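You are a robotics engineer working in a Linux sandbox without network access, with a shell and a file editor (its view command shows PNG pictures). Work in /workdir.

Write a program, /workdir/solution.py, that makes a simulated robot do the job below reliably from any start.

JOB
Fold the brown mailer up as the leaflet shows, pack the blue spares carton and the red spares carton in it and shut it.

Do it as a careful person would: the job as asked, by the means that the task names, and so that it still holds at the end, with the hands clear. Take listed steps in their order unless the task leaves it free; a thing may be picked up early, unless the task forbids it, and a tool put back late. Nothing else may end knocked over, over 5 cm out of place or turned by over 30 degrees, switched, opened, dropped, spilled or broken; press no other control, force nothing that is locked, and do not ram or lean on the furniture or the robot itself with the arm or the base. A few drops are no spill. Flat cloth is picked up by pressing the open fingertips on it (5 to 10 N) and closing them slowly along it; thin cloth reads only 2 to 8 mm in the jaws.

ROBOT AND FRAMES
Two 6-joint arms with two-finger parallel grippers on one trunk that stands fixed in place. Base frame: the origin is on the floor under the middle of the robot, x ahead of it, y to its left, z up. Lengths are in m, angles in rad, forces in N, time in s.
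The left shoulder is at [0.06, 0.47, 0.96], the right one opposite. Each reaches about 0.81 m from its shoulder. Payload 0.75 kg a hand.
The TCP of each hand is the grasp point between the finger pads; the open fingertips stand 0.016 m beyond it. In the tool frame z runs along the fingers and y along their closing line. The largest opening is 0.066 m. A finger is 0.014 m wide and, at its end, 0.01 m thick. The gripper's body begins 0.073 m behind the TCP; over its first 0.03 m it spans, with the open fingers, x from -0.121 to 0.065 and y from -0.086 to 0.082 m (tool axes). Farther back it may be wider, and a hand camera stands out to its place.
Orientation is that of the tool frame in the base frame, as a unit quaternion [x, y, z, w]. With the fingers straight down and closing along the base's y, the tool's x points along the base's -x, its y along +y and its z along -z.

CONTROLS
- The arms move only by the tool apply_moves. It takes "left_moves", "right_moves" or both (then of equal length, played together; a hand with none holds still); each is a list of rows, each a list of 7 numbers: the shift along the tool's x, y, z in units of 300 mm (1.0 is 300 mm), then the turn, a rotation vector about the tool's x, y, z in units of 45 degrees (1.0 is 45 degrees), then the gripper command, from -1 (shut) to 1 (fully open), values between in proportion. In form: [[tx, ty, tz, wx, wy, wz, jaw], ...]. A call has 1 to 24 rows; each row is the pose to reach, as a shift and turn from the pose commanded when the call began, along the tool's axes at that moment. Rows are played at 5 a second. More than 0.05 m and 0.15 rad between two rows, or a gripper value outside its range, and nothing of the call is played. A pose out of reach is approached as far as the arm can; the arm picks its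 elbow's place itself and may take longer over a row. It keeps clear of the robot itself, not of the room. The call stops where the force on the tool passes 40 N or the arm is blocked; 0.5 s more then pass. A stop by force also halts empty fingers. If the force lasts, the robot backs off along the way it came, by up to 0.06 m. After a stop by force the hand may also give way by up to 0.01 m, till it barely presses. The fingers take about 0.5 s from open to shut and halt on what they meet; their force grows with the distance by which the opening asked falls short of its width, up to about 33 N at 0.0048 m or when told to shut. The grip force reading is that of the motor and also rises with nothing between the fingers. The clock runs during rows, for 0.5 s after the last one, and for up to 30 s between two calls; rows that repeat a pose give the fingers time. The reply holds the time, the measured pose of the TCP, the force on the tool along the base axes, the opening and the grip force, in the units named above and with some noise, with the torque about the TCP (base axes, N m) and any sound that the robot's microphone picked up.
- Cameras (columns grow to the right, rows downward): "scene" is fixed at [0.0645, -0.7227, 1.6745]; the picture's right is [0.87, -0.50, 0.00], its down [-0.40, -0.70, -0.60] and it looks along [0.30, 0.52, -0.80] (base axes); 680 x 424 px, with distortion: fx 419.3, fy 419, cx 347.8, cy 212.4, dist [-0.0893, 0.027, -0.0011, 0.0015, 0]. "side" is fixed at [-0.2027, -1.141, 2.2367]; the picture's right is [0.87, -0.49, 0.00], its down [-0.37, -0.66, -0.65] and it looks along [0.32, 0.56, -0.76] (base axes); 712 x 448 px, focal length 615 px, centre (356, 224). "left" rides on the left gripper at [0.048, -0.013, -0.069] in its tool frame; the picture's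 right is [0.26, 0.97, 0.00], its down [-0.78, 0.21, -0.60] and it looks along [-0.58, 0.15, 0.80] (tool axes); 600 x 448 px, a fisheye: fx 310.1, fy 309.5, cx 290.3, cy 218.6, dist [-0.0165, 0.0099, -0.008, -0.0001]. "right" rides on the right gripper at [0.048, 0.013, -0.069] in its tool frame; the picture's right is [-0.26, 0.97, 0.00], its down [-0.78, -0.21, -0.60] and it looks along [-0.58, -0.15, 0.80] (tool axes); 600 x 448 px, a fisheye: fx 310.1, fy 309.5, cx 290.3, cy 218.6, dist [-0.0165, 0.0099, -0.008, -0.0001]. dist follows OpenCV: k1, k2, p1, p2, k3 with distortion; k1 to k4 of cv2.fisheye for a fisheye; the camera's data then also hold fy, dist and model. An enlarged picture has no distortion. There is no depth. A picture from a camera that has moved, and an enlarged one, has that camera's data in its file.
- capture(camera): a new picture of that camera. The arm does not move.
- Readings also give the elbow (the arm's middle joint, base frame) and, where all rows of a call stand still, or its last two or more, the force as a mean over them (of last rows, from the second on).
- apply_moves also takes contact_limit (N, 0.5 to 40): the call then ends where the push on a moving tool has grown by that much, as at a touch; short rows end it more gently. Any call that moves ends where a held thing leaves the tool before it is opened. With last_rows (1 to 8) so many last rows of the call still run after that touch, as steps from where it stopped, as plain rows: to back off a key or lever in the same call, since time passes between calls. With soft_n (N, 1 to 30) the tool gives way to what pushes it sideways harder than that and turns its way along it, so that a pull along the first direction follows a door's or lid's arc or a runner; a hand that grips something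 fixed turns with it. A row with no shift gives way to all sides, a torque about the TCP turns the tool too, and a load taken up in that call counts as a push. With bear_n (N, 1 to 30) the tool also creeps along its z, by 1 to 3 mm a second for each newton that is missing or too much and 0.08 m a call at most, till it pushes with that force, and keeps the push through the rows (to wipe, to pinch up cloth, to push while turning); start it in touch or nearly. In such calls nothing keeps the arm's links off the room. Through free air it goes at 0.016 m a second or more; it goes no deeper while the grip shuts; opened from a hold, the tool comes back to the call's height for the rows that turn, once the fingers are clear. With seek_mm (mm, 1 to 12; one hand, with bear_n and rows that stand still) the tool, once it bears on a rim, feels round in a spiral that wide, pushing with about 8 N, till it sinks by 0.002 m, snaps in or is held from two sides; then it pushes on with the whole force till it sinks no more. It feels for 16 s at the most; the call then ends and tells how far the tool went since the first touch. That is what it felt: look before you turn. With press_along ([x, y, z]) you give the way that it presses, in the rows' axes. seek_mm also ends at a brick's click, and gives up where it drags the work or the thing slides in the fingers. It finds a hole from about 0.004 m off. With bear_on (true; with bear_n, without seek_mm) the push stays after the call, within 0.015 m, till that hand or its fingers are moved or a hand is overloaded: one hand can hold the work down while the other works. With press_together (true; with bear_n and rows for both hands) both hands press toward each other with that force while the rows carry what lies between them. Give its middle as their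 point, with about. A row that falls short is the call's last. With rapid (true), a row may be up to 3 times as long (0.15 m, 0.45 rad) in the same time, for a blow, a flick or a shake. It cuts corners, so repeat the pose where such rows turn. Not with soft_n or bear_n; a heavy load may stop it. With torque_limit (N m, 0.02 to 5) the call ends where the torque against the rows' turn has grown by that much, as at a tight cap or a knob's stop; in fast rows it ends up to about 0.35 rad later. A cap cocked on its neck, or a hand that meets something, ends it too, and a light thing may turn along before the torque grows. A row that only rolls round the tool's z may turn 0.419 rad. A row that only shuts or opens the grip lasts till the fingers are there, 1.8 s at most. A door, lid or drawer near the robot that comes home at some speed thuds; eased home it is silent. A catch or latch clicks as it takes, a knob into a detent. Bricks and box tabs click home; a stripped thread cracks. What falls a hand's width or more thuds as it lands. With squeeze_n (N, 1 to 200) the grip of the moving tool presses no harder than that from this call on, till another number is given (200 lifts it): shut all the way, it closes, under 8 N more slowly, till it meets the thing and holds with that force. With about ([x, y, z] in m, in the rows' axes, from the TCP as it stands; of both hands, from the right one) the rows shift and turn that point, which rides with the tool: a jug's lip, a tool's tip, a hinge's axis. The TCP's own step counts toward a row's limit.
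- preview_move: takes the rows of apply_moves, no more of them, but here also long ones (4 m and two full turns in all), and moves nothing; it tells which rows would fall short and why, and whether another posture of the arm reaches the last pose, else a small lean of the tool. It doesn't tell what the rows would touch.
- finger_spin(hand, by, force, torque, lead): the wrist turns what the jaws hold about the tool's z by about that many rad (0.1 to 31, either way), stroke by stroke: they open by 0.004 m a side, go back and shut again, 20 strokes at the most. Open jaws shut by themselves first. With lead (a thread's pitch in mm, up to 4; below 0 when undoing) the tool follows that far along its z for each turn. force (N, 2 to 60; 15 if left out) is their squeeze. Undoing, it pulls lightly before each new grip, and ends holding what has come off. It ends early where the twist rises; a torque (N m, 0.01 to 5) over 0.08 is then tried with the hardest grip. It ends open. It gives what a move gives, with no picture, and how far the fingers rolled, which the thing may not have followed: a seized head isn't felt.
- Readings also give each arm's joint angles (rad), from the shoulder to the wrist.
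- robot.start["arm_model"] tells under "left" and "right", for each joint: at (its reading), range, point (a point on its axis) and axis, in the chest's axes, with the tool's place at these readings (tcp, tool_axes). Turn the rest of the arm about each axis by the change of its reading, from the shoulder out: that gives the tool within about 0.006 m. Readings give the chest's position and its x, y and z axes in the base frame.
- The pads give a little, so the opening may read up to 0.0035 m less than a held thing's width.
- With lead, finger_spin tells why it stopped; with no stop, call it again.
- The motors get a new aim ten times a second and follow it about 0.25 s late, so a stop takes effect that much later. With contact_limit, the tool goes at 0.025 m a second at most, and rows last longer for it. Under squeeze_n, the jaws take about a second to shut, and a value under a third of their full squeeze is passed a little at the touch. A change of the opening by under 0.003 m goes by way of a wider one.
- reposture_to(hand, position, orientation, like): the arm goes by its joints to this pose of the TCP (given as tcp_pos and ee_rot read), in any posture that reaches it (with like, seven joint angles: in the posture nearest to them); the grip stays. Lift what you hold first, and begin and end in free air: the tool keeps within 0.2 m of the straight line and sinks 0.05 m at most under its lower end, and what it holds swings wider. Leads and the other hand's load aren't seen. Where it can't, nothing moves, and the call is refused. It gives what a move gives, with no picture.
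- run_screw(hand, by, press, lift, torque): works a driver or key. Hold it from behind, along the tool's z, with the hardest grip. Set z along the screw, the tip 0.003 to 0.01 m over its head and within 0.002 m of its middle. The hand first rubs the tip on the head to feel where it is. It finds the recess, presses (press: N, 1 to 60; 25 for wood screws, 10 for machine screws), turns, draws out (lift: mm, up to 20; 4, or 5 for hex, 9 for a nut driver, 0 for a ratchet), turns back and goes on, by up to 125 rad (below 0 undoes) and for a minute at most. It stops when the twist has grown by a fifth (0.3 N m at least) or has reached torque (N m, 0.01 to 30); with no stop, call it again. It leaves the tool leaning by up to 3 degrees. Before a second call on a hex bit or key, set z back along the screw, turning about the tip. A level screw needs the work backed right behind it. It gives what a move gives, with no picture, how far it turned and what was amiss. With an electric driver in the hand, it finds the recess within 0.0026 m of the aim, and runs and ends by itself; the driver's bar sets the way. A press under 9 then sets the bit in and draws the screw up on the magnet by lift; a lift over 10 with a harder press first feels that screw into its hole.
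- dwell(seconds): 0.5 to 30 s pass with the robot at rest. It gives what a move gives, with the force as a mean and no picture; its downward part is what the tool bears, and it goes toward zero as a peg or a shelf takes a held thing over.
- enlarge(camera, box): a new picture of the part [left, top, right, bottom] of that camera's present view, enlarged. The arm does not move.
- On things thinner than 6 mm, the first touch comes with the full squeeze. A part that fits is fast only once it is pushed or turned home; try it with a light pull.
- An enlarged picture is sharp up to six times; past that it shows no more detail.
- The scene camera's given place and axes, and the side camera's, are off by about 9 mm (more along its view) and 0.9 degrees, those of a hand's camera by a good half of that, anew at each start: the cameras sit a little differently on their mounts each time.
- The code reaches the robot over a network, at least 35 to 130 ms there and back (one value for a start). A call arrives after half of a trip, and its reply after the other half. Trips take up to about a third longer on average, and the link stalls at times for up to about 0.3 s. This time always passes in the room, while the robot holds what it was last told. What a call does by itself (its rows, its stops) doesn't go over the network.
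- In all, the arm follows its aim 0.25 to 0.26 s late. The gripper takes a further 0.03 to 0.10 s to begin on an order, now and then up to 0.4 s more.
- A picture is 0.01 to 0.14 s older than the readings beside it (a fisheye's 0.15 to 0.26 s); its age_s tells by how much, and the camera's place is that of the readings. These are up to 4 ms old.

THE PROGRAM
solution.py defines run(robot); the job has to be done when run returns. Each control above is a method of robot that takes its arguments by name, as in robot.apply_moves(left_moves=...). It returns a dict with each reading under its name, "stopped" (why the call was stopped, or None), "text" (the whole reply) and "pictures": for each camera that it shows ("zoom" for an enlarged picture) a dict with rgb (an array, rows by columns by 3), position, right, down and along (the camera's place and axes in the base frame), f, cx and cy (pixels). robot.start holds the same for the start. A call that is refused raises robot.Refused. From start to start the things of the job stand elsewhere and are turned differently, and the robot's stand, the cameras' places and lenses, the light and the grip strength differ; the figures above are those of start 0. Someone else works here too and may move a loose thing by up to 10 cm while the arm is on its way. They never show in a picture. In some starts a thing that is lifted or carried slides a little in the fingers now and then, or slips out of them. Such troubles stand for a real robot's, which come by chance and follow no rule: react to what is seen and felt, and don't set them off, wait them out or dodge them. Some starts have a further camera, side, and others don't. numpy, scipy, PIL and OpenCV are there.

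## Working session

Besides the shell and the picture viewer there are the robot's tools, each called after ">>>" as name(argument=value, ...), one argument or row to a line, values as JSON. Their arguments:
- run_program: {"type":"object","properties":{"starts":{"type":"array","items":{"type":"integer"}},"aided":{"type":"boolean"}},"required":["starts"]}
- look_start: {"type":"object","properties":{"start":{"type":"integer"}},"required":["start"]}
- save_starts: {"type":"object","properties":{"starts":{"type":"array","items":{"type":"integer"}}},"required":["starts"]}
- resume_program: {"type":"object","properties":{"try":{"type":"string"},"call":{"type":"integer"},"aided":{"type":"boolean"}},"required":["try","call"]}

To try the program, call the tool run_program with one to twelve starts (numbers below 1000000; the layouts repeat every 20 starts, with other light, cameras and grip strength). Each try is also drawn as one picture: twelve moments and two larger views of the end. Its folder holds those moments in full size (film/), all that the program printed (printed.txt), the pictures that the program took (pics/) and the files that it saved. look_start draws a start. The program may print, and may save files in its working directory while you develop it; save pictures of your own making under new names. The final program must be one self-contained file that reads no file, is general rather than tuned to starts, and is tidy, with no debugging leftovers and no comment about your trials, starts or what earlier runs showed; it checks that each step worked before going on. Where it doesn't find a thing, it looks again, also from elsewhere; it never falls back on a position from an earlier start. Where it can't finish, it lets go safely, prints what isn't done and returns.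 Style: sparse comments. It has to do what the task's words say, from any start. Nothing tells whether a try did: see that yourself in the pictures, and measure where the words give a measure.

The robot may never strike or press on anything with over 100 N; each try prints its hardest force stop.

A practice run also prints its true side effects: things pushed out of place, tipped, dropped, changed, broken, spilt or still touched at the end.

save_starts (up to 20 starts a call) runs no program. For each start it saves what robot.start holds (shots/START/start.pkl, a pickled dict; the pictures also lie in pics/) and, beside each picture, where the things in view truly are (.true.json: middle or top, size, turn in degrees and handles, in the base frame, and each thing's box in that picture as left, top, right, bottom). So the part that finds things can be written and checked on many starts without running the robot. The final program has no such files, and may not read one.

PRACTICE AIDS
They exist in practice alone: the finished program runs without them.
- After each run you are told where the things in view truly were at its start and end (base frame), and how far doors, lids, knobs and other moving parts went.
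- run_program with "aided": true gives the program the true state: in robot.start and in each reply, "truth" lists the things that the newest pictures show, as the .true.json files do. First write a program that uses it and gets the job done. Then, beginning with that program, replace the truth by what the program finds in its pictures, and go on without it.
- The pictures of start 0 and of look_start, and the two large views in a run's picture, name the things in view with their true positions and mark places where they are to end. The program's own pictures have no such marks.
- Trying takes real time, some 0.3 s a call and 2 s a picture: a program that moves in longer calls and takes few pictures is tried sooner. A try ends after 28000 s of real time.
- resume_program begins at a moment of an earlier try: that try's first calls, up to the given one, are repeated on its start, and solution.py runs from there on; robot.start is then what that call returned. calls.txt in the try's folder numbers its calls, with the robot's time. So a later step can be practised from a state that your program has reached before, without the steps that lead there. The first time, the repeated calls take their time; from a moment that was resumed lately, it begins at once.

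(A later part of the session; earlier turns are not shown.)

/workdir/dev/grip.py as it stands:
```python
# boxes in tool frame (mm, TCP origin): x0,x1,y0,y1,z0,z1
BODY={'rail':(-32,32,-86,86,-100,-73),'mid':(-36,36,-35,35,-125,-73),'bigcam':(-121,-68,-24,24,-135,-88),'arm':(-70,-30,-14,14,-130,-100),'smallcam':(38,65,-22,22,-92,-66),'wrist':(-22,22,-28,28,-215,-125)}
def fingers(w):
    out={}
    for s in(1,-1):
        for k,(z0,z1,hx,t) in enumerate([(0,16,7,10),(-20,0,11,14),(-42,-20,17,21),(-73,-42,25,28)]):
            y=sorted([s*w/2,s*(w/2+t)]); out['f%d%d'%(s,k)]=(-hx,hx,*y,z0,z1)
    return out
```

```bash
cd /workdir && cat src/c_model.py src/d_sight.py
```

```text
# ---------------------------------------------------------------- the mailer's shape

CARD = 0.003


def mirrored(half):
    return half + [(u, -v) for u, v in half[::-1] if v]


def cut_panels():
    """Each panel's name, parent, direction from its crease, the crease's place, and outline."""
    ear = [(55, 90), (106.5, 90), (106, 111.5), (91, 137.5), (59.5, 137.5), (55, 133)]
    notch = [(-98.5, 0), (-99.9, 5.2), (-103.7, 9.1), (-109, 10.5)]
    tuck = [(209.4, 78.2), (240, 78.2), (248, 76.7), (255, 72.2), (259.5, 65.7), (261, 57.8)]
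    panels = [
        ('base', None, None, 0, mirrored([(-51.5, 93.3), (51.5, 93.3)])),
        ('front', 'base', (-1, 0), 51.5, mirrored(notch + [(-109, 90.5), (-51.5, 90.5)])),
        ('back', 'base', (1, 0), 51.5, mirrored([(51.5, 90.5), (109.6, 90.5)])),
        ('lid', 'back', (1, 0), 109.6, mirrored([(109.6, 83), (209.4, 83)])),
        ('tuck', 'lid', (1, 0), 209.4, mirrored(tuck))]
    for side in SIDES:
        for name, parent, crease, outline in [
                ('front ear', 'front', 90, [(-u, v) for u, v in ear]),
                ('back ear', 'back', 90, ear),
                ('outer', 'base', 93.3, [(-53, 93.3), (53, 93.3), (53, 151.1), (-53, 151.1)]),
                ('top', ('outer', side), 151.1, [(-48.5, 151.1), (48.5, 151.1), (48.2, 158), (-48.2, 158)]),
                ('inner', ('top', side), 158, [(-48.2, 158), (48.2, 158), (45.5, 214), (9.5, 214), (7.5, 217.6),
                                               (-7.5, 217.6), (-9.5, 214), (-45.5, 214)]),
                ('wing', 'lid', 82, [(113, 82), (202.8, 82), (186, 131.5), (155, 131.5), (137, 120.5),
                                     (123.5, 108), (116, 96.6)])]:
            panels.append(((name, side), parent, (0, side), crease, [(u, v * side) for u, v in outline]))
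    return panels


class Pattern:
    """The flat pattern as a map of panels, with points along every panel's edges and inside it."""

    def __init__(self):
        self.panels = cut_panels()
        self.names = [panel[0] for panel in self.panels]
        self.map = np.full((1200, 1200), -1, np.int16)
        for k, panel in enumerate(self.panels):
            cv2.fillPoly(self.map, [np.round(np.array(panel[4]) * 2 + 600).astype(np.int32)], k)
        points, normals, owners = [], [], []
        for k, panel in enumerate(self.panels):
            corners = np.array(panel[4], float)
            sense = np.sign(cv2.contourArea(corners.astype(np.float32), True))
            for a, b in zip(corners, np.roll(corners, -1, 0)):
                length = np.linalg.norm(b - a)
                for s in np.linspace(2, length - 2, int(length / 4) + 1) if length > 7 else []:
                    points.append([*(a + (b - a) * s / length) / 1000, 0])
                    normals.append(np.array([b[1] - a[1], a[0] - b[0], 0]) * sense / length)
                    owners.append(k)
        self.points, self.normals, self.owners = np.array(points), np.array(normals), np.array(owners)
        self.cut = self.panel_at(self.points + self.normals * 0.0012) < 0

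    def panel_at(self, points):
        index = np.clip(np.round(points[..., :2] * 2000 + 600), 0, 1199).astype(int)
        return self.map[index[..., 1], index[..., 0]]

    def fold(self, base, angles):
        """The poses of all panels, for the base's pose on the table and the creases' angles."""
        poses = {None: base @ pose(p=(0, 0, CARD / 2))}
        for name, parent, way, crease, _ in self.panels:
            poses[name] = poses[parent]
            if angles.get(name):
                R = turn(np.array([way[1], -way[0], 0]) * np.radians(angles[name]))
                pivot = np.array([*way, 0]) * crease / 1000
                poses[name] = poses[parent] @ pose(R, pivot - R @ pivot)
        return np.array([poses[name] for name in self.names])

    def first_hit(self, poses, eye, points):
        """For rays from the eye through the points: the panel met first, and at what share of the way."""
        R, t = poses[:, :3, :3], poses[:, :3, 3]
        origin = np.einsum('kji,kj->ki', R, eye - t)
        rays = (points - eye) @ R
        share = -origin[:, None, 2] / np.where(np.abs(rays[..., 2]) < 1e-9, 1e-9, rays[..., 2])
        own = self.panel_at(origin[:, None] + rays * share[..., None]) == np.arange(len(poses))[:, None]
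        share = np.where(own & (share > 0), share, np.inf)
        return np.where(np.isfinite(share.min(0)), share.argmin(0), -1), share.min(0)

    def edge_places(self, poses, index, faces):
        T = poses[self.owners[index]]
        return np.einsum('nij,nj->ni', T[:, :3, :3], self.points[index] + faces[:, None] * [0, 0, CARD / 2]) + T[:, :3, 3]

    def visible_edges(self, poses, eye, focal):
        """The edge points where brown card ends in the picture: index, face seen, place, way out, way along."""
        index = np.arange(len(self.points))
        R = poses[self.owners, :3, :3]
        out, up = np.einsum('nij,nj->ni', R, self.normals), R[:, :, 2]
        ray = eye - self.edge_places(poses, index, np.zeros(len(index)))
        distance = np.linalg.norm(ray, axis=1)
        facing = (ray * up).sum(1) / distance
        faces = np.sign(facing)
        P = self.edge_places(poses, index, faces)
        cut_seen = self.cut & ((ray * out).sum(1) / distance * CARD * focal / distance > 1.2)
        inside = self.first_hit(poses, eye, P - out * 0.002)[1]
        behind, outside = self.first_hit(poses, eye, P + out * 0.004)
        free = (np.minimum(inside, outside) > 1 - 0.002 / distance) & (np.abs(facing) > 0.15)
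        use = free & (cut_seen | (behind < 0))
        return index[use], faces[use], P[use], out[use], np.cross(up, out)[use]


PATTERN = Pattern()


# ---------------------------------------------------------------- pictures

class Sight:
    """A picture with its camera's pose and the colour measures used on it."""

    def __init__(self, picture):
        self.lens = picture
        self.focal = picture['f']
        axes = Rotation.from_matrix(np.column_stack([picture[k] for k in ('right', 'down', 'along')])).as_matrix()
        self.pose = self.given = pose(axes, picture['position'])
        rgb = cv2.GaussianBlur(picture['rgb'].astype(np.float32), (0, 0), 0.7)
        low, high = rgb.min(2), rgb.max(2)
        pale = (high - low < 0.22 * high) & (high > 70) & (high < 250)
        if pale.sum() > 500:
            white = np.median(rgb[pale & (low >= np.median(low[pale]))], 0)
            rgb *= white.mean() / white
        self.rgb = rgb
        self.light = rgb.mean(2)
        self.brown = rgb[..., 0] - rgb[..., 2]
        dark = ((self.light < 0.36 * np.percentile(self.light, 90)) & (self.brown < 18)).astype(np.uint8)
        self.blocked = cv2.dilate(cv2.morphologyEx(dark, cv2.MORPH_OPEN, np.ones((9, 9))), np.ones((9, 9)))

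    def pixels(self, points, camera=None):
        q = carry(inverse(self.pose if camera is None else camera), points)
        lens = self.lens
        depth = np.maximum(q[..., 2], 1e-6)
        x, y = q[..., 0] / depth, q[..., 1] / depth
        if lens.get('model') == 'fisheye':
            r = np.hypot(q[..., 0], q[..., 1]) + 1e-12
            t = np.minimum(np.arctan2(r, q[..., 2]), 1.4)
            bent = t * np.polyval([*lens['dist'][::-1], 1], t * t)
            x, y = q[..., 0] * bent / r, q[..., 1] * bent / r
        elif lens.get('dist') is not None:
            k1, k2, p1, p2, k3 = lens['dist']
            r2 = np.minimum(x * x + y * y, 2.0)
            gain = np.polyval([k3, k2, k1, 1], r2)
            x, y = x * gain + 2 * p1 * x * y + p2 * (r2 + 2 * x * x), y * gain + p1 * (r2 + 2 * y * y) + 2 * p2 * x * y
        return np.stack([lens['f'] * x + lens['cx'], lens.get('fy', lens['f']) * y + lens['cy']], -1)

    @staticmethod
    def at(image, pixels, beyond=np.nan):
        return map_coordinates(image, [pixels[..., 1], pixels[..., 0]], order=1, cval=beyond, output=np.float32)

    def kinds(self):
        """Masks of what looks like card and what looks like the bare table."""
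        red, green, blue = np.moveaxis(self.rgb, 2, 0)
        tint = self.brown / (self.light + 10)
        card = (tint > 0.2) & (tint < 0.85) & (red - green < 0.62 * self.brown) & (red > green)
        table = (self.rgb.max(2) - self.rgb.min(2) < 0.14 * self.light) & (self.light > 0.45 * np.percentile(self.light, 90))
        return card.astype(np.float32), table.astype(np.float32)

    def edges(self, poses, reach, camera=None):
        """Seeks the card's edges within `reach` pixels of where they should be."""
        camera = self.pose if camera is None else camera
        index, faces, P, out, along = PATTERN.visible_edges(poses, camera[:3, 3], self.focal)
        spot = self.pixels(P, camera)
        keep = self.at(self.blocked, spot, 1) < 0.01
        index, faces, P, out, along, spot = (a[keep] for a in (index, faces, P, out, along, spot))
        along = unit(self.pixels(P + along * 0.0005, camera) - spot + 1e-9)
        normal = along[:, ::-1] * [-1, 1]
        normal *= np.sign((normal * (self.pixels(P + out * 0.0005, camera) - spot)).sum(1))[:, None]
        steps = np.arange(-reach - 1.5, reach + 1.6, 0.5)
        line = spot[:, None] + normal[:, None] * steps[:, None]
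        profile = sum(self.at(self.brown, line + along[:, None] * k) for k in (-1, 0, 1)) / 3
        fall = (profile[:, :-6] - profile[:, 6:]) / (np.abs(profile[:, :-6]) + 25)
        slope = profile[:, 1:-5] - profile[:, 5:-1]
        clear = self.at(self.blocked, line[:, 3:-3], 1) < 0.01
        slope, fall = np.nan_to_num(slope) * clear, np.nan_to_num(fall) * clear
        best = np.clip((slope * (1 - 0.4 * (steps[3:-3] / reach) ** 2)).argmax(1), 1, slope.shape[1] - 2)
        n = np.arange(len(best))
        a, b, c = slope[n, best - 1], slope[n, best], slope[n, best + 1]
        shift = steps[best + 3] + 0.5 * np.clip(0.5 * (a - c) / np.minimum(a - 2 * b + c, -1e-6), -1, 1)
        return dict(index=index, faces=faces, found=spot + normal * shift[:, None], normal=normal,
                    shift=shift, clear=fall[n, best] > 0.22)

    def misfit(self, edges, poses, camera=None):
        spots = self.pixels(PATTERN.edge_places(poses, edges['index'], edges['faces']), camera)
        return ((spots - edges['found']) * edges['normal']).sum(1)[edges['clear']]


def refine(sights, build, spread, reaches):
    """Fits parameters, each 0 +- its spread, to the card's edges; build gives the panels' and cameras' poses."""
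    x, spread = np.zeros(len(spread)), np.asarray(spread, float)
    for reach in reaches:
        poses, cameras = build(x * spread)
        edges = [s.edges(poses, reach, c) for s, c in zip(sights, cameras)]

        def misfit(y):
            poses, cameras = build(y * spread)
            return np.concatenate([s.misfit(e, poses, c) for s, e, c in zip(sights, edges, cameras)])

        r = misfit(x)
        J = np.column_stack([(misfit(x + d * 0.01) - r) * 100 for d in np.eye(len(x))])
        step = np.zeros(len(x))
        for scale in np.geomspace(reach / 2, max(0.6, reach / 8), 5):
            weight = 0.5 / (1 + ((r + J @ step) / scale) ** 2) / max(1.0, reach / 6)
            information = J.T @ (J * weight[:, None]) + np.eye(len(x))
            step = -np.linalg.solve(information, J.T @ (weight * r) + x)
        x = x + step
    return x * spread, information / np.outer(spread, spread)


def agreement(sight, poses, camera=None):
    """How many of the edge points that should show lie on an edge, and how many should show."""
    edges = sight.edges(poses, 3, camera)
    return int((edges['clear'] & (np.abs(edges['shift']) < 1.5)).sum()), len(edges['index'])


def seek_blank(sight, table, yaws):
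    """The flat blank's rough (x, y, yaw) as this picture alone has it."""
    cell = 0.004
    xs, ys = np.arange(-0.15, 1.05, cell), np.arange(-0.7, 0.8, cell)
    grid = np.stack([*np.meshgrid(xs, ys), np.full((len(ys), len(xs)), table)], -1)
    card, bare = (sight.at(mask, sight.pixels(grid), 0) for mask in sight.kinds())
    span = np.arange(-75, 76) * cell
    patch = np.stack([*np.meshgrid(span, span), np.zeros((151, 151))], -1)
    best = (-np.inf, None)
    for yaw in yaws:
        inside = (PATTERN.panel_at(patch @ turn([0, 0, yaw])) >= 0).astype(np.float32)
        ring = cv2.dilate(inside, np.ones((11, 11))) - inside
        score = (cv2.matchTemplate(card, 0.5 * inside - 0.3 * ring, cv2.TM_CCORR)
                 + cv2.matchTemplate(bare, ring - inside, cv2.TM_CCORR))
        _, top, _, (i, j) = cv2.minMaxLoc(score)
        if top > best[0]:
            best = (top, np.array([xs[i + 75], ys[j + 75], yaw]))
    return best[1]


def camera_over_blank(sight, place, table):
    """The camera's pose in the flat blank's frame and how sure that is, or None."""
    base = flat_pose(*place, table)
    poses = PATTERN.fold(base, {})
    six, information = refine([sight], lambda six: (poses, [sight.pose @ nudge(six)]),
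                              [0.02] * 3 + [0.08] * 3, (24, 20, 16, 12, 8, 5, 3, 3))
    camera = sight.pose @ nudge(six)
    good, count = agreement(sight, poses, camera)
    if good < 110 or good < 0.55 * count:
        return None
    return inverse(base) @ camera, information
```

```bash
cd /workdir && cat src/e_job.py src/f_fold.py
```

```text
# ---------------------------------------------------------------- finding the mailer, and the arms' own errors

MIDDLE = 55
TABLE_GUESS = 0.74


class Bench(Hands):
    """Knows where the mailer is and keeps the arms calibrated against it."""

    def __init__(self, robot):
        super().__init__(robot)
        self.table = TABLE_GUESS
        self.place = None
        self.angles = {}
        self.views = []
        self.places = []

    @property
    def base(self):
        return flat_pose(*self.place, self.table)

    def at(self, u, v, z, R, jaw=None, step=30, push=(0, 0, 0)):
        """A waypoint given on the mailer."""
        return Waypoint(self.base @ pose(R, np.array([u, v, z]) / 1000), jaw, step, self.base[:3, :3] @ push)

    def where(self, side):
        """The fingertips' (u, v, z)."""
        return (inverse(self.base) @ self.arm[side].tip)[:3, 3] * 1000

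    def rise(self, side, mm, jaw=None, step=30):
        """A waypoint straight above the hand's present aim."""
        return Waypoint(pose(p=(0, 0, mm / 1000)) @ self.arm[side].aim, jaw, step)

    def capture(self, camera):
        return Sight(self.robot.capture(camera=camera)['pictures'][camera])

    def see(self, side):
        arm = self.arm[side]
        sight = self.capture(arm.name)
        sight.pose = arm.corrected(sight.given, arm.joints) @ nudge(arm.mount)
        return sight

    def stand_by(self, side, middle, height, facing=0, ahead=0, left=0, out=0.16):
        """A reachable pose on the hand's own side of a place on the table, its camera turned that way."""
        arm = self.arm[side]
        spot = np.array([np.clip(middle[0] - 0.08, 0.26, 0.36), middle[1] + side * out])
        away = spot - arm.shoulder[:2]
        spot = arm.shoulder[:2] + unit(away) * np.clip(np.linalg.norm(away), 0.3, 0.53)
        heading = np.degrees(np.arctan2(*(middle - spot)[::-1]))
        R = turn([0, 0, np.radians(heading)]) @ stance(facing, ahead, left * side)
        return pose(R, [*spot, self.table + height])

    def find_blank(self):
        sights = [Sight(picture) for picture in self.robot.start['pictures'].values()]
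        for side in SIDES:
            self.jump(side, self.stand_by(side, np.array([0.42, 0.05]), 0.27, out=0.2))
        for y in (0.05, 0.25, -0.15, None):
            for sight in sorted(sights, key=lambda s: s.lens.get('model') == 'fisheye'):
                place = seek_blank(sight, self.table, np.radians(np.arange(0, 360, 6)))
                if camera_over_blank(sight, place, self.table):
                    self.place = place
                    return
            if y is not None:
                self.move({s: [Waypoint(self.stand_by(s, np.array([0.42, y]), 0.27, out=0.2), OPEN)] for s in SIDES})
                sights = [self.see(side) for side in SIDES] + [self.capture('scene')]
        raise Failed('the flat mailer was not found')

    def note_view(self, side):
        """Takes a picture of the flat blank for the calibration."""
        arm, sight = self.arm[side], self.see(side)
        for yaws in (self.place[2] + np.radians([-8, -4, 0, 4, 8]), np.radians(np.arange(0, 360, 6))):
            place = seek_blank(sight, self.table, yaws)
            found = camera_over_blank(sight, place, self.table)
            if found:
                cover = np.linalg.inv(found[1]) * 4 + np.diag([0.0005] * 3 + [0.002] * 3) ** 2
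                self.views.append(dict(side=side, joints=arm.joints, given=sight.given, seen=found[0],
                                       weight=np.linalg.inv(np.linalg.cholesky(cover)), epoch=len(self.places) - 1))
                return

    def adjust(self):
        """Fits joint offsets, camera mounts, the table's height and the blank's places to all views."""
        def unpack(x):
            for side, part in zip(SIDES, (x[:12], x[12:24])):
                self.arm[side].offsets, self.arm[side].mount = part[:6], part[6:]
            self.table = TABLE_GUESS + x[24]
            self.places = list(x[25:].reshape(-1, 3))

        def errors():
            for view in self.views:
                arm = self.arm[view['side']]
                camera = arm.corrected(view['given'], view['joints']) @ nudge(arm.mount)
                yield view['weight'] @ between(flat_pose(*self.places[view['epoch']], self.table) @ view['seen'], camera)

        def misfit(x):
            unpack(x)
            robust = [e / (1 + e @ e / 50) ** 0.4 for e in errors()]
            return np.concatenate(robust + [(x - prior) / spread])

        spread = np.r_[([0.015, 0.015, 0.02, 0.04, 0.04, 0.04] + [0.004] * 3 + [0.007] * 3) * 2, 0.003,
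                       [0.3] * (3 * len(self.places))]
        prior = np.r_[np.zeros(25), np.ravel(self.places)]
        start = np.r_[np.ravel([[self.arm[s].offsets, self.arm[s].mount] for s in SIDES]),
                      self.table - TABLE_GUESS, np.ravel(self.places)]
        unpack(least_squares(misfit, start, x_scale=np.minimum(spread, 0.03), max_nfev=25).x)
        self.place = self.places[-1].copy()
        for arm in self.arm.values():
            arm.aim = arm.forward(arm.q + arm.offsets) @ TO_TIP
        return [np.linalg.norm(e) for e in errors()]

    def survey(self, looks):
        """Looks at the flat blank with both hands from several poses; False if the views disagree."""
        self.places.append(self.place.copy())
        first = len(self.views)
        middle = carry(self.base, [MIDDLE / 1000, 0, 0])[:2]
        for look in looks:
            self.move({side: [Waypoint(self.stand_by(side, middle, *look), OPEN), Waypoint()] for side in SIDES})
            for side in SIDES:
                self.note_view(side)
        errors = self.adjust()
        good = [view for view, e in zip(self.views, errors) if e < 10]
        counts = [sum(view['side'] == side and view['epoch'] == len(self.places) - 1 for view in good) for side in SIDES]
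        self.views = good if min(counts) >= 0.7 * len(looks) else self.views[:first]
        return len(self.views) > first

    def calibrate(self):
        looks = [(0.24, 0, -10, 0), (0.16, 45, 0, -15), (0.10, 20, 20, 20), (0.17, -40, 5, 25),
                 (0.11, -25, -22, -5), (0.08, -45, 15, -25), (0.12, 40, -15, 15)]
        for _ in range(3):
            if self.survey(looks):
                return
            sight = self.capture('scene')
            place = seek_blank(sight, self.table, np.radians(np.arange(0, 360, 6)))
            if camera_over_blank(sight, place, self.table):
                self.place = place
        raise Failed('the hand cameras could not be calibrated on the flat mailer')


# ---------------------------------------------------------------- folding

U, V, Z = np.eye(3)
TAPER = 15
LID_PLACE = np.array([0.34, 0.13, np.radians(17)])
WORK_PLACE = np.array([0.39, 0.06, 0.0])


def links(hinge, out, lengths, angles, up=Z):
    """The end of a row of panels that lie along `out` when flat, and the last one's angle."""
    total = np.cumsum(angles)
    return hinge + np.dot(lengths, np.outer(cosd(total), out) + np.outer(sind(total), up)), total[-1]


def lid_links(angles, reach=209.5):
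    lengths = np.diff(np.minimum([0, 58.1, 157.9, 209.5], reach))
    return links(np.array([51.5, 0, 1.5]), U, lengths, np.where(lengths > 0, angles, 0))


class Folder(Bench):
    """The strokes that fold the mailer."""

    def __init__(self, robot):
        super().__init__(robot)
        self.way_out = {side: [] for side in SIDES}

    def angle(self, *names):
        return np.array([self.angles.get(name, 0.0) for name in names]).squeeze()

    def home(self, side):
        """From here a hand sees the whole mailer and can turn above it."""
        arm = self.arm[side]
        spot = carry(self.base, [-0.02, side * 0.2, 0.175])
        spot[0] = max(spot[0], 0.3)
        return Waypoint(pose(self.base[:3, :3] @ stance(-90 * side), spot), OPEN, None)

    def way_in(self, side, *way):
        """These waypoints, the first reached by the joints; they are kept to leave by."""
        self.way_out[side] = [point._replace(jaw=None, push=(0, 0, 0), step=25) for point in way[::-1]]
        return [way[0]._replace(step=None), *way[1:]]

    def leave(self, side):
        way, self.way_out[side] = self.way_out[side], []
        return [Waypoint(), *way, self.home(side)]

    def go_home(self, *sides):
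        self.move({side: self.leave(side) for side in sides})

    def press(self, side, u, v, R, force, over=()):
        """The way to press the shut fingertips on flat card."""
        z = 4 + np.abs(R[2, :2]) @ [7, 9]
        way = self.way_in(side, *(over or [self.at(u, v, 140, R, SHUT)]), self.at(u, v, z + 12, R, step=25))
        return way + [self.at(u, v, z, R, step=4), self.at(u, v, z, R, push=(0, 0, -force))]

    def hold_side(self, side, force=15):
        return self.press(side, 0, side * 178, stance(90 * side, 0, -12 * side), force)

    def hold_base(self, side, u, v, lean, force=15):
        R = stance(180, 22, -lean * side)
        over = [self.at(-40, side * 190, 150, stance(180), SHUT), self.at(u - 35, v + side * 30, 90, R)]
        return self.press(side, u, v, R, force, over)

    def touch(self, point, normal, R, push, step=30):
        """The shut fingertips' leading corner at a point of the card."""
        return self.at(*(point + R @ (np.tanh(6 * normal @ R) * [7, 9, 0])), R, SHUT, step, push)

    def behind(self, edge, angle, out, overlap, R, across=0.0, along=0.0, gap=0.0, up=Z):
        """The fingertips `overlap` mm past a flap's edge, against its outside, with forces across and along it.

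        While the flap is flatter than the finger's face, its edge lies on that face.
        """
        face = max(angle, np.degrees(np.arctan2(-R[:, 2] @ up, -R[:, 2] @ out)) + TAPER)
        way = lambda a: cosd(a) * out + sind(a) * up
        point = edge + 1.5 * way(angle - 90) - overlap * way(face) + gap * out
        return self.touch(point, way(face - 90), R, across * way(angle + 90) - along * way(angle))

    def bite(self, side, edge, angle, out, R, most):
        """Sets the fingertips down just outside a flap's edge; gives how far they reach under it."""
        overlap = np.clip(edge[2] - 3, -1, most)
        start = self.behind(edge, angle, out, overlap, R, gap=6)
        above = [start._replace(tip=pose(p=(0, 0, z / 1000)) @ start.tip) for z in (max(130 - edge[2], 50), overlap + 10)]
        self.move({side: self.way_in(side, above[0]) + [above[1], start._replace(step=4, push=(0, 0, -1.0 * (overlap < 2)))]})
        return overlap

    def drag(self, goal):
        """Slides the mailer toward a place with a hand on each side wall."""
        self.move({side: self.hold_side(side, 6) for side in SIDES})
        grips = {side: inverse(self.base) @ self.arm[side].aim for side in SIDES}
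        start, change = self.place, np.r_[(goal - self.place)[:2], wrap(goal[2] - self.place[2])]
        count = int(np.linalg.norm(change * [1, 1, 0.2]) / 0.012) + 2
        ways = {}
        for side in SIDES:
            tips = [flat_pose(*(start + change * k / count), self.table) @ grips[side] for k in range(count + 1)]
            ways[side] = [Waypoint(B, push=2.5 * unit((B - A)[:3, 3] + 1e-9) - 6 * Z) for A, B in zip(tips, tips[1:])]
        self.move(ways)
        self.place = start + change
        self.move({side: [self.rise(side, 0), self.rise(side, 12, step=4), self.rise(side, 135), self.home(side)] for side in SIDES})
        self.way_out = {side: [] for side in SIDES}

    def lift_lid(self):
        """Lifts the tuck's edge, so that the back wall keeps an angle."""
        rest = self.angle('back', 'lid', 'tuck')
        edge, angle = lid_links(rest)
        overlap = self.bite(LEFT, edge + 45 * V, angle, U, stance(-90, 0, -3), 20)
        way = []
        for more in np.r_[0, 0.5, 2:12:2, 12:(32 if overlap < 4 else 62 - rest[0]):3]:
            sprung = min(more / 13, 1)
            edge, angle = lid_links(rest + [more, 13 * sprung, 4 * sprung])
            lean = np.interp(angle, [25, 65], [0, 15]) * (overlap > 4)
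            along = np.interp(angle, [35, 70], [4.0 if overlap < 4 else 2.5, 0.8])
            way.append(self.behind(edge + 45 * V, angle, U, overlap, stance(-90, -lean, -3 - lean * 0.7), 1.0 * sprung + along * sind(8) * sprung, along))
        way[0] = way[0]._replace(step=3)
        back = [point._replace(push=np.array(point.push) * 0.3) for point in way[-3:len(way) // 3:-2]]
        self.move({LEFT: way})
        self.trace(LEFT, 'lift lid')
        self.move({LEFT: back + [Waypoint(pose(p=self.base[:3, 0] * 0.02) @ back[-1].tip, step=8)]})
        self.way_out[LEFT] = [self.rise(LEFT, 80)]

    def fold_back(self, most):
        """Pushes the back wall over past upright, sliding down the lid to the wall itself."""
        rest = self.angle('back', 'lid', 'tuck')

        def point(angle, force, gap=0.0):
            overlap = np.interp(angle, [65, 85, 125], [32, 45, 161])
            R = stance(0, -np.interp(angle, [20, 50, 115, 160], [0, 20, 20, 0]), -np.interp(angle, [20, 50], [12, 8]))
            angles = np.r_[angle, rest[1:] + force * np.interp(overlap, [32, 150], [10, 0]) * np.array([1, 0.2])]
            across = force * np.interp(angle, [135, 165], [140, 270]) / (209.5 - overlap)
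            if angle < 66:
                return self.behind(*lid_links(angles), U, overlap, R, across, force * np.interp(angle, [20, 50], [1.5, 0.4]), gap)
            return self.behind(*lid_links(angles, 209.5 - overlap), U, 0, R, across)

        first = point(rest[0], 0, 14)
        self.move({LEFT: self.way_in(LEFT, first._replace(tip=pose(p=(0, 0, 0.08)) @ first.tip)) + [first]})
        self.move({LEFT: [point(rest[0], 0)] + [point(a, 1) for a in np.r_[rest[0] + 8:most:5, most]] + [Waypoint()._replace(push=point(most, 1).push)]})
        self.trace(LEFT, 'fold back', True)
        self.move({LEFT: [point(a, 0.5 * (a > 95)) for a in np.arange(most - 6, 62, -7)]})
        self.way_out[LEFT] = [self.rise(LEFT, 60)]

    def fold_front(self, most):
        """Lifts the front wall's edge or, once the fingertips get under it, pushes the wall over past upright."""
        rest = float(self.angle('front'))
        edge = lambda angle: links(np.array([-51.5, 58, 1.5]), -U, [57.5], [angle])
        overlap = self.bite(LEFT, *edge(rest), -U, stance(0, -3, -3), 12)
        way = []
        for angle in np.r_[rest, rest + 3:(60 if overlap < 6 else most):5, 60 if overlap < 6 else most]:
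            R = stance(0, np.interp(angle, [30, 150], [-3, 32]), np.interp(angle, [60, 150], [-3, -5]))
            across = min((angle - rest) / 15, 1) * np.interp(angle, [135, 165], [140, 270]) / (57.5 - overlap * (angle > 70))
            way.append(self.behind(*edge(angle), -U, overlap, R, across, 6.0 if overlap < 6 else np.interp(angle, [30, 70], [4, 0])))
        way[0] = way[0]._replace(step=3)
        self.move({LEFT: way + [way[-1]]})
        self.trace(LEFT, 'fold front', True)
        back = [point._replace(push=np.array(point.push) * 0.3) for point in way[-3:len(way) // 3:-2]]
        self.move({LEFT: back + [Waypoint(pose(p=self.base[:3, 0] * -0.012) @ back[-1].tip, step=8)]})
        self.way_out[LEFT] = [self.rise(LEFT, 90)]

    def fold_ear(self, wall, side, most):
        """Pushes an ear's end inward and on past square."""
        end = 1 if wall == 'back' else -1
        R = stance(180, 29, -9 * side) if end > 0 else stance(180, 0, -15 * side)
        hinge = np.array([end * (51.5 + 17 * cosd(self.angle(wall))), side * 90, 17])
        rest = float(self.angle((wall + ' ear', side)))

        def point(angle, force, gap=0.0):
            way = lambda a: side * cosd(a) * V - end * sind(a) * U
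            face = max(angle, 90)
            spot = hinge + 47.5 * way(angle) + 1.5 * way(angle - 90) - np.interp(angle, [60, 110], [11 if end > 0 else 7, 16]) * way(face)
            spot = spot + gap * side * V + np.interp(angle, [90, 120], [7, 0]) * way(face)
            along = np.interp(angle, [10, 60], [2.5, 0])
            return self.touch(spot, way(face - 90), R, force * (1.1 * way(angle + 90) - along * way(angle)))

        first = point(rest, 0, 12)
        self.move({side: self.way_in(side, first._replace(tip=pose(p=self.base[:3, :3] @ [-0.03, side * 0.04, 0.11]) @ first.tip)) + [first]})
        way = [point(rest, 0)._replace(step=4)] + [point(a, 1) for a in np.r_[rest + 4:most:7, most]]
        self.move({side: way + [way[-1]]})
        self.trace(side, 'ear', True)
        self.move({side: [point(a, 0) for a in np.arange(most - 10, 60, -12)] + [point(60, 0, 12)]})
```

```bash
cd /workdir && cat dev/h.py dev/f.py dev/x2.py dev/dry.py dev/mk.sh dev/l.sh dev/m.py
```

```text
# ---- dev harness
import pickle, time as _time
LOG=open('log.txt','a')
def log(*a):
    f=lambda x: np.round(x,1).tolist() if isinstance(x,np.ndarray) else (round(float(x),2) if isinstance(x,(float,np.floating)) else x)
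    print(*[f(x) for x in a],file=LOG,flush=True)
SHORT={'front wall':'F','back wall':'B','lid':'Lid','tuck flap':'T','lid tuck':'T','left':'l','right':'r','front ear':'FE','back ear':'BE','outer wall':'O','wall top':'Tp','inner wall':'I','lid wing':'W'}
def short(n):
    n=n.replace('brown mailer ','')
    for k in sorted(SHORT,key=len,reverse=True): n=n.replace(k,SHORT[k])
    return n.replace(' ','')
class Spy:
    def __init__(s,robot): s.r=robot; s.start=robot.start; s.Refused=robot.Refused; s.n=0; s.truth={}; s.pics=[]; s.t=0
    def __getattr__(s,name):
        def call(**kw):
            s.n+=1; r=getattr(s.r,name)(**kw); s.t=r.get('time',s.t)
            if r.get('truth'): s.truth={short(t['name']):t for t in r['truth']}
            if name in('apply_moves','reposture_to'):
                extra=[l for l in r['text'].split('\n') if not l.startswith(('stops so far','time','left_','right_','chest','left joints','right joints'))]
                if extra: log('   TEXT',s.n,' | '.join(extra)[:300])
            return r
        return call
def tstr(job):
    T=job.robot.truth; m=T.get('brownmailer')
    out=' '.join('%s=%d'%(k,round(t['now'])) for k,t in sorted(T.items()) if 'now' in t and abs(t['now'])>1.5)
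    if m and job.place is not None:
        out+='  | box err %.0f %.0f %.1f tilt %s'%(*((np.array(m['centre'][:2])-job.place[:2])*1000),np.degrees(wrap(np.radians(m['yaw']+90)-job.place[2])),m['tilt'])
    return out
def watch(job,name,at=(30,0,50),size=0.5,cam='scene'):
    S=job.cams[cam]; P=carry(job.base,np.array(at)/1000); uv=S.pixels(P); w=size*S.focal/np.linalg.norm(P-S.pose[:3,3])/2
    Hh,W=S.light.shape
    p=job.robot.enlarge(camera=cam,box=[int(b) for b in (max(0,uv[0]-w),max(0,uv[1]-w*.62),min(W,uv[0]+w),min(Hh,uv[1]+w*.62))])['pictures']['zoom']
    cv2.imwrite(name+'.png',p['rgb'][:,:,::-1]); log('##',name,job.robot.n,tstr(job))
def hand(job,side,name):
    S=job.see(side); cv2.imwrite(name+'.png',S.lens['rgb'][:,:,::-1]); pickle.dump((S.lens,S.pose,job.robot.truth,job.place,job.table),open(name+'.pkl','wb')); log('##',name,job.robot.n,tstr(job)); return S
def st(job,side,tag=''):
    a=job.arm[side]; B=job.base[:3,:3]
    log('  ',tag,a.name[0],'tip',job.where(side),'err',B.T@(a.tip-a.aim)[:3,3]*1000,'F',B.T@a.force,'w',a.width*1000,'q',np.degrees(a.joints).round().astype(int).tolist())
def sa(job,side,tag=''):
    a=job.arm[side]; B=job.base[:3,:3]
    log('  ',tag,a.name[0],job.where(side),'e',B.T@(a.tip-a.aim)[:3,3]*1000,'w',a.width*1000,tstr(job))
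def snap(job):
    m=job.robot.truth.get('brownmailer')
    if m: job.place=np.array([*m['centre'][:2],np.radians(m['yaw']+90)])
def save(job,name):
    d={k:v for k,v in job.__dict__.items() if k not in('robot','arm','cams')}
    pickle.dump((d,{s:a.__dict__ for s,a in job.arm.items()},{k:c.lens for k,c in job.cams.items()},job.robot.n),open('ck_'+name+'.pkl','wb')); log('CHECKPOINT',name,'call',job.robot.n,'t',job.robot.t)
def begin(robot,cls):
    job=cls(Spy(robot)); job.cams={k:Sight(p) for k,p in robot.start['pictures'].items()}; return job
def load(robot,cls,run,name):
    import glob
    d,arms,cams,n=pickle.load(open(glob.glob('/workdir/runs/%s*/ck_%s.pkl'%(run,name))[0],'rb'))
    job=cls.__new__(cls); job.__dict__.update(d); job.robot=Spy(robot); job.robot.n=n; job.arm={}
    for s,a in arms.items(): job.arm[s]=Arm.__new__(Arm); job.arm[s].push=np.zeros(3); job.arm[s].__dict__.update(a)
    job.cams={k:Sight(p) for k,p in cams.items()}; return job
KEYS={'F':'front','B':'back','Lid':'lid','T':'tuck'}
for _s,_c in((LEFT,'l'),(RIGHT,'r')):
    for _k,_n in dict(FE='front ear',BE='back ear',O='outer',Tp='top',I='inner',W='wing').items(): KEYS[_c+_k]=(_n,_s)
def tang(job):
    for k,t in job.robot.truth.items():
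        if k in KEYS: job.angles[KEYS[k]]=t['now']
def loc(job,name,*sides):
    S=[]
    for s in sides:
        S.append(job.see(s)); tang(job); cv2.imwrite(name+NAME[s][0]+'.png',S[-1].lens['rgb'][:,:,::-1])
    pickle.dump(([(x.lens,x.pose) for x in S],dict(job.angles),job.place,job.table,job.robot.truth),open(name+'.pkl','wb'))
    d,_=refine(S,lambda d:(PATTERN.fold(flat_pose(*(job.place+d),job.table),job.angles),[None]*len(S)),[.01,.01,.08],(20,12,8,5,3))
    job.place=job.place+d
    log('##',name,job.robot.n,'moved',d*[1000,1000,57.3],[agreement(x,PATTERN.fold(job.base,job.angles)) for x in S],tstr(job))
DRY=False
def look(j,name,*sides):
    loc(j,name,*sides)
def chain(B,L,T,r=209.5):
    p=np.array([51.5,1.5]); a=0
    for ang,ln in ((B,58.1),(L,99.8),(T,51.6)):
        a+=ang; d=min(ln,r); p=p+d*np.array([cosd(a),sind(a)]); r-=d
        if r<=0: break
    return p,a
def touch(j,P,n,R,force=0,step=30,jaw=None):
    n=np.array(n,float); k=R.T@n
    tip=np.array(P)+1.5*n+R@np.array([7*np.tanh(k[0]*6),9*np.tanh(k[1]*6),0])
    return j.at(*tip,R,jaw,step,-force*n)
def run_way(j,side,way,n=4,tag=''):
    for k in range(0,len(way),n):
        j.move({side:way[k:k+n]}); sa(j,side,tag)
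class Dev(Folder):
    k=0
    def trace(j,side,tag,pic=False):
        sa(j,side,tag)
        if pic: j.k+=1; watch(j,'w%02d'%j.k,size=.42); tang(j)
    def observe(j,*sides):
        if DRY: return
        j.k+=1; watch(j,'w%02d'%j.k,size=.42); tang(j); loc(j,'o%02d'%j.k,*sides)
def dev(robot,run,name):
    j=load(robot,Dev,run,name)
    if not hasattr(j,'way_out'): j.way_out={s:[] for s in SIDES}
    return j
def fake(j,**k):
    if DRY:
        for a,b in k.items(): j.angles[KEYS[a]]=b
def run(robot):
    j=dev(robot,'024','lift')
    j.way_out[RIGHT]=[j.rise(RIGHT,10,step=5),j.rise(RIGHT,130)]
    j.move({RIGHT:j.leave(RIGHT)[:-1]+j.hold_side(RIGHT),LEFT:j.leave(LEFT)}); j.observe(LEFT)
    j.fold_back(162); j.go_home(LEFT,RIGHT); fake(j,B=87); j.observe(*SIDES); save(j,'back')
    j.drag(WORK_PLACE); j.observe(*SIDES); log(j.place*[1000,1000,57.3])
    j.move({RIGHT:j.hold_base(RIGHT,25,-58,28)}); j.observe(LEFT); save(j,'held')
    for k in range(2):
        j.fold_front(162); j.go_home(LEFT); fake(j,F=(23,87)[k]); j.observe(LEFT)
    j.go_home(RIGHT); j.observe(*SIDES); save(j,'front')
    if DRY:
      for side in SIDES:
        j.move({-side:j.hold_side(-side)})
        for w in ('back','front'):
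            log(w,side); j.fold_ear(w,side,145); j.angles[(w+' ear',side)]=80; j.go_home(side)
        j.go_home(-side)
"""dry run of solution.py: reach, wrist posture, clearances. usage: dry.py [x y yaw]"""
import os,sys,pickle; os.chdir('/workdir/v')
exec(open('/workdir/solution.py').read()); exec(open('/workdir/dev/grip.py').read())
DRY=True
_g=np.mgrid[-110:262:4,-218:219:4].reshape(2,-1).T/1000; _g=np.column_stack([_g,np.zeros(len(_g))]); _o=PATTERN.panel_at(_g)
CP=np.vstack([_g[_o>=0],PATTERN.points]); CO=np.r_[_o[_o>=0],PATTERN.owners]
def boxdist(P,b):
    lo=np.array(b[0::2]); hi=np.array(b[1::2]); d=np.maximum(lo-P,P-hi)
    return np.where((d<0).all(1),d.max(1),np.linalg.norm(np.maximum(d,0),axis=1))
def boxpts(b,n=5): return np.stack(np.meshgrid(*[np.linspace(b[2*k],b[2*k+1],max(2,int((b[2*k+1]-b[2*k])/12)+2)) for k in range(3)]),-1).reshape(-1,3)
def parts(jaw): return {**BODY,**fingers((jaw+1)*33)}
def nm(n): return n if isinstance(n,str) else NAME[n[1]][0]+'.'+n[0]
def card_gap(j,T,jaw,angles=None,which=None):
    poses=PATTERN.fold(j.base,j.angles if angles is None else angles); M=poses[CO]; P=np.einsum('nij,nj->ni',M[:,:3,:3],CP)+M[:,:3,3]
    Q=carry(inverse(T),P)*1000; out=[]
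    for n,b in parts(jaw).items():
        if which and not which(n): continue
        d=boxdist(Q,b); k=d.argmin(); out.append((round(d[k]-1.5),n,nm(PATTERN.names[CO[k]])))
    return min(out)
def hand_gap(Ta,ja,Tb,jb):
    P=np.vstack([boxpts(b) for b in parts(ja).values()]); Q=carry(inverse(Tb)@Ta,P/1000)*1000
    return min((round(boxdist(Q,b).min()),n) for n,b in parts(jb).items())
def play(j,rows,**o):
    n=max(len(r) for r in rows.values()); hh=(999,); rep={}
    for k in range(n):
        cur={s:(j.arm[s].trace[min(k,len(j.arm[s].trace)-1)] if s in rows and j.arm[s].trace else (j.arm[s].q,j.arm[s].jaw)) for s in SIDES}
        T={s:j.arm[s].forward(cur[s][0]+j.arm[s].offsets) for s in SIDES}
        hh=min(hh,hand_gap(T[LEFT],cur[LEFT][1],T[RIGHT],cur[RIGHT][1]))
        for s in rows:
            P=carry(T[s],np.vstack([boxpts(b) for b in BODY.values()])/1000)
            rep.setdefault(s,[]).append((cur[s][0],card_gap(j,T[s],cur[s][1],which=lambda n:n in BODY),card_gap(j,T[s],cur[s][1],which=lambda n:n not in BODY),P[:,2].min()-j.table,np.min(P[P[:,2]<.865,0],initial=.99)))
    txt=''
    for s,r in rep.items():
        Q=np.degrees([x[0] for x in r]); a=j.arm[s]
        txt+=' | %s ->%s q3>%d q4 %d..%d q5>%d q6 %d..%d body%s fing%s z%d x%.2f'%(NAME[s][0],((inverse(j.base)@a.aim)[:3,3]*1000).round().astype(int).tolist(),Q[:,2].min(),Q[:,3].min(),Q[:,3].max(),np.abs(Q[:,4]).min(),Q[:,5].min(),Q[:,5].max(),min(x[1] for x in r),min(x[2] for x in r),min(x[3] for x in r)*1000,min(x[4] for x in r))
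        a.joints=a.q.copy(); a.reading=a.forward(a.q); a.width=(a.jaw+1)*.033; a.trace=[]
    print('%2d hh%d'%(n,hh[0])+txt.replace("'",'').replace(', ',',')); j.reply={'stopped':None,'text':''}; return True
_rows=Arm.rows; _cmd=Arm.command
def command(a,q):
    a.trace=getattr(a,'trace',[])+[(q,a.jaw)]; return _cmd(a,q)
Arm.command=command; Arm.trace=[]; Hands.play=play; Hands.settle=lambda *a,**k:None
def jump(j,side,tip,like=None):
    a=j.arm[side]; q0=a.q; q,m=a.solve(tip,a.q if like is None else like); assert m<.002,'jump out of reach'
    for k in range(1,11): a.command(q0+(q-q0)*k/10)
    a.aim=tip; print('J',end=''); play(j,{side:[0]*10})
Hands.jump=jump
def _no(*a,**k): pass
watch=hand=st=sa=save=loc=snap=_no
log=lambda *a:print('   #',*a)
_load=load
def load(robot,cls,run,name):
    j=_load(robot,cls,run,name)
    if len(sys.argv)>3: j.place=np.array([float(sys.argv[1]),float(sys.argv[2]),np.radians(float(sys.argv[3]))])
    return j
class Fake:
    start=pickle.load(open('/workdir/shots/19/start.pkl','rb')); Refused=Exception
if __name__=='__main__': run(Fake())
#!/bin/bash
cd /workdir; cat src/[a-y]_*.py dev/h.py dev/f.py dev/$1.py > solution.py; python3 -c "import ast;ast.parse(open('solution.py').read())"; date
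#!/bin/bash
d=$(ls -d /workdir/runs/* | tail -1); echo $d; cat $d/log.txt | cut -c1-${1:-220}; tail -5 $d/printed.txt
import sys,glob,os; sys.path.insert(0,'/workdir/dev')
from mont import *
# usage: m.py run cols scale names...
run=sys.argv[1]
d=sorted(glob.glob('/workdir/runs/*'))[-1] if run=='-' else sorted(glob.glob('/workdir/runs/%s*'%run))[0]
cols=int(sys.argv[2]); sc=float(sys.argv[3]); ims=[]
for n in sys.argv[4:]:
    for f in sorted(glob.glob(d+'/'+n+'.png')):
        im=cv2.imread(f); im=cv2.resize(im,None,fx=sc,fy=sc,interpolation=cv2.INTER_AREA)
        cv2.putText(im,os.path.basename(f)[:-4],(4,16),0,0.55,(0,0,255),2); ims.append(im)
cv2.imwrite('/workdir/v/m.png',mont(ims,cols)); print(d,len(ims))
```

```bash
cd /workdir && sed -i 's/np.array(\[-51.5, 58, 1.5\])/np.array([-51.5, 63, 1.5])/' src/f_fold.py && sed -i 's/else stance(180, 0, -15 \* side)/else stance(180, 8, -15 * side)/' src/f_fold.py && sed -i 's/hold_base(RIGHT,25,-58,28)/hold_base(RIGHT,20,-58,28)/' dev/x2.py && dev/mk.sh x2 && python3 dev/dry.py | cut -c1-260
```

```text
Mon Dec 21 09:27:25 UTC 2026
47 hh18 | r ->[0,-178,5] q3>50 q4 9..13 q5>40 q6 -49..122 body(47,smallcam,r.outer) fing(0,f10,base) z49 x0.24 | l ->[11,191,175] q3>85 q4 0..7 q5>65 q6 -70..-47 body(212,rail,tuck) fing(141,f10,tuck) z256 x0.99
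17 hh188 | l ->[268,-3,63] q3>36 q4 0..10 q5>67 q6 -41..33 body(44,rail,tuck) fing(12,f-12,tuck) z132 x0.99
31 hh56 | l ->[13,-6,19] q3>52 q4 5..23 q5>40 q6 31..53 body(38,bigcam,tuck) fing(-6,f-10,tuck) z94 x0.28
14 hh57 | l ->[127,-1,164] q3>60 q4 8..22 q5>42 q6 37..51 body(41,bigcam,lid) fing(19,f10,base) z98 x0.29
36 hh147 | l ->[11,191,175] q3>51 q4 0..19 q5>65 q6 -47..41 body(125,bigcam,tuck) fing(106,f10,lid) z216 x0.99 | r ->[-20,-200,175] q3>63 q4 0..13 q5>52 q6 -51..122 body(82,mid,r.inner) fing(1,f-10,r.inner) z82 x0.30
37 hh148 | l ->[0,178,5] q3>125 q4 0..28 q5>19 q6 -40..122 body(26,smallcam,l.wing) fing(1,f-10,l.inner) z83 x0.20 | r ->[0,-178,5] q3>63 q4 0..13 q5>52 q6 -44..122 body(26,smallcam,r.wing) fing(1,f-10,r.inner) z82 x0.30
11 hh262 | l ->[74,85,5] q3>113 q4 18..28 q5>19 q6 99..102 body(-27,mid,l.wing) fing(-14,f13,l.wing) z82 x0.20 | r ->[-22,-258,5] q3>74 q4 13..14 q5>39 q6 118..125 body(28,smallcam,r.wing) fing(0,f-10,r.inner) z82 x0.30
37 hh153 | l ->[-20,200,175] q3>105 q4 0..18 q5>35 q6 -60..108 body(25,smallcam,l.wing) fing(1,f-10,l.inner) z82 x0.30 | r ->[-20,-200,175] q3>85 q4 0..14 q5>39 q6 -41..130 body(26,smallcam,r.wing) fing(1,f-10,r.inner) z82 x0.30
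   # [3.90000000e+02 6.00000000e+01 3.18078897e-15]
30 hh150 | r ->[20,-58,11] q3>85 q4 -6..0 q5>9 q6 -128..-47 body(-2,smallcam,r.wing) fing(1,f10,base) z32 x0.23
21 hh29 | l ->[-122,62,1] q3>103 q4 0..6 q5>42 q6 -52..50 body(33,bigcam,tuck) fing(4,f-10,front) z84 x0.21
18 hh18 | l ->[-88,62,51] q3>106 q4 -4..6 q5>42 q6 47..55 body(23,bigcam,tuck) fing(-2,f-10,front) z84 x0.21
 7 hh18 | l ->[-124,62,24] q3>106 q4 -3..6 q5>44 q6 47..54 body(25,bigcam,tuck) fing(20,f10,front) z106 x0.21
18 hh31 | l ->[-20,200,175] q3>104 q4 0..6 q5>45 q6 -60..50 body(23,bigcam,tuck) fing(21,f10,front) z106 x0.21
23 hh29 | l ->[-122,62,12] q3>103 q4 0..6 q5>43 q6 -52..50 body(24,bigcam,tuck) fing(4,f11,front) z94 x0.21
32 hh1 | l ->[-3,59,21] q3>106 q4 -56..6 q5>30 q6 47..101 body(-2,bigcam,tuck) fing(-3,f-10,front) z55 x0.21
11 hh1 | l ->[-87,62,44] q3>108 q4 -56..-11 q5>30 q6 61..101 body(1,bigcam,tuck) fing(17,f10,base) z58 x0.22
18 hh21 | l ->[-20,200,175] q3>105 q4 -11..0 q5>39 q6 -60..63 body(29,bigcam,tuck) fing(19,f10,front) z111 x0.22
28 hh150 | r ->[-20,-200,175] q3>85 q4 -6..0 q5>9 q6 -128..-41 body(-2,smallcam,r.wing) fing(1,f10,base) z32 x0.23
38 hh155 | r ->[0,-178,5] q3>85 q4 0..14 q5>39 q6 -34..130 body(26,smallcam,r.wing) fing(1,f-10,r.inner) z82 x0.30
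   # back 1
20 hh217 | l ->[60,158,16] q3>106 q4 -50..-1 q5>13 q6 -129..-64 body(2,rail,l.wing) fing(8,f11,l.back ear) z50 x0.27
27 hh132 | l ->[27,74,12] q3>108 q4 -59..-49 q5>13 q6 -99..-82 body(-1,mid,l.wing) fing(-3,f11,l.back ear) z43 x0.22
 8 hh136 | l ->[18,136,16] q3>109 q4 -61..-52 q5>16 q6 -86..-82 body(6,smallcam,l.wing) fing(5,f-10,base) z43 x0.22
22 hh194 | l ->[-20,200,175] q3>105 q4 -61..0 q5>16 q6 -129..-60 body(10,smallcam,l.wing) fing(9,f-10,l.outer) z50 x0.23
   # front 1
19 hh231 | l ->[-53,158,15] q3>107 q4 0..21 q5>18 q6 -165..-67 body(56,smallcam,l.wing) fing(10,f-10,l.inner) z74 x0.20
27 hh147 | l ->[-26,74,16] q3>110 q4 10..21 q5>19 q6 -164..-147 body(5,smallcam,l.wing) fing(-2,f10,l.front ear) z73 x0.20
 8 hh151 | l ->[-11,136,15] q3>110 q4 11..18 q5>24 q6 -162..-149 body(6,smallcam,l.wing) fing(5,f-11,l.back ear) z73 x0.23
21 hh208 | l ->[-20,200,175] q3>105 q4 0..18 q5>24 q6 -162..-60 body(9,smallcam,l.wing) fing(8,f-10,l.outer) z73 x0.23
36 hh155 | r ->[-20,-200,175] q3>85 q4 0..14 q5>39 q6 -41..130 body(26,smallcam,r.wing) fing(1,f-10,r.inner) z82 x0.30
38 hh155 | l ->[0,178,5] q3>105 q4 0..18 q5>35 q6 -53..108 body(25,smallcam,l.wing) fing(1,f-10,l.inner) z82 x0.30
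   # back -1
20 hh217 | r ->[60,-158,16] q3>86 q4 -39..-1 q5>23 q6 -106..-45 body(5,rail,r.wing) fing(8,f-11,r.back ear) z46 x0.26
27 hh133 | r ->[27,-74,12] q3>81 q4 -41..-35 q5>24 q6 -95..-86 body(0,smallcam,r.wing) fing(-3,f-11,r.back ear) z41 x0.22
 8 hh137 | r ->[18,-136,16] q3>83 q4 -43..-36 q5>26 q6 -90..-85 body(7,smallcam,r.wing) fing(5,f10,base) z41 x0.22
22 hh195 | r ->[-20,-200,175] q3>85 q4 -43..0 q5>26 q6 -106..-41 body(13,smallcam,r.wing) fing(9,f10,r.outer) z46 x0.23
   # front -1
19 hh232 | r ->[-53,-158,15] q3>87 q4 0..7 q5>24 q6 -131..-47 body(57,smallcam,r.wing) fing(9,f10,r.inner) z73 x0.20
27 hh147 | r ->[-26,-74,16] q3>85 q4 3..6 q5>24 q6 -132..-124 body(5,smallcam,r.wing) fing(-2,f-10,r.front ear) z73 x0.20
 8 hh151 | r ->[-11,-136,15] q3>85 q4 3..7 q5>30 q6 -133..-125 body(6,smallcam,r.wing) fing(5,f-11,r.back ear) z73 x0.23
21 hh208 | r ->[-20,-200,175] q3>85 q4 0..7 q5>30 q6 -133..-41 body(9,smallcam,r.wing) fing(8,f10,r.outer) z73 x0.23
36 hh155 | l ->[-20,200,175] q3>105 q4 0..18 q5>35 q6 -60..108 body(25,smallcam,l.wing) fing(1,f-10,l.inner) z82 x0.30
```

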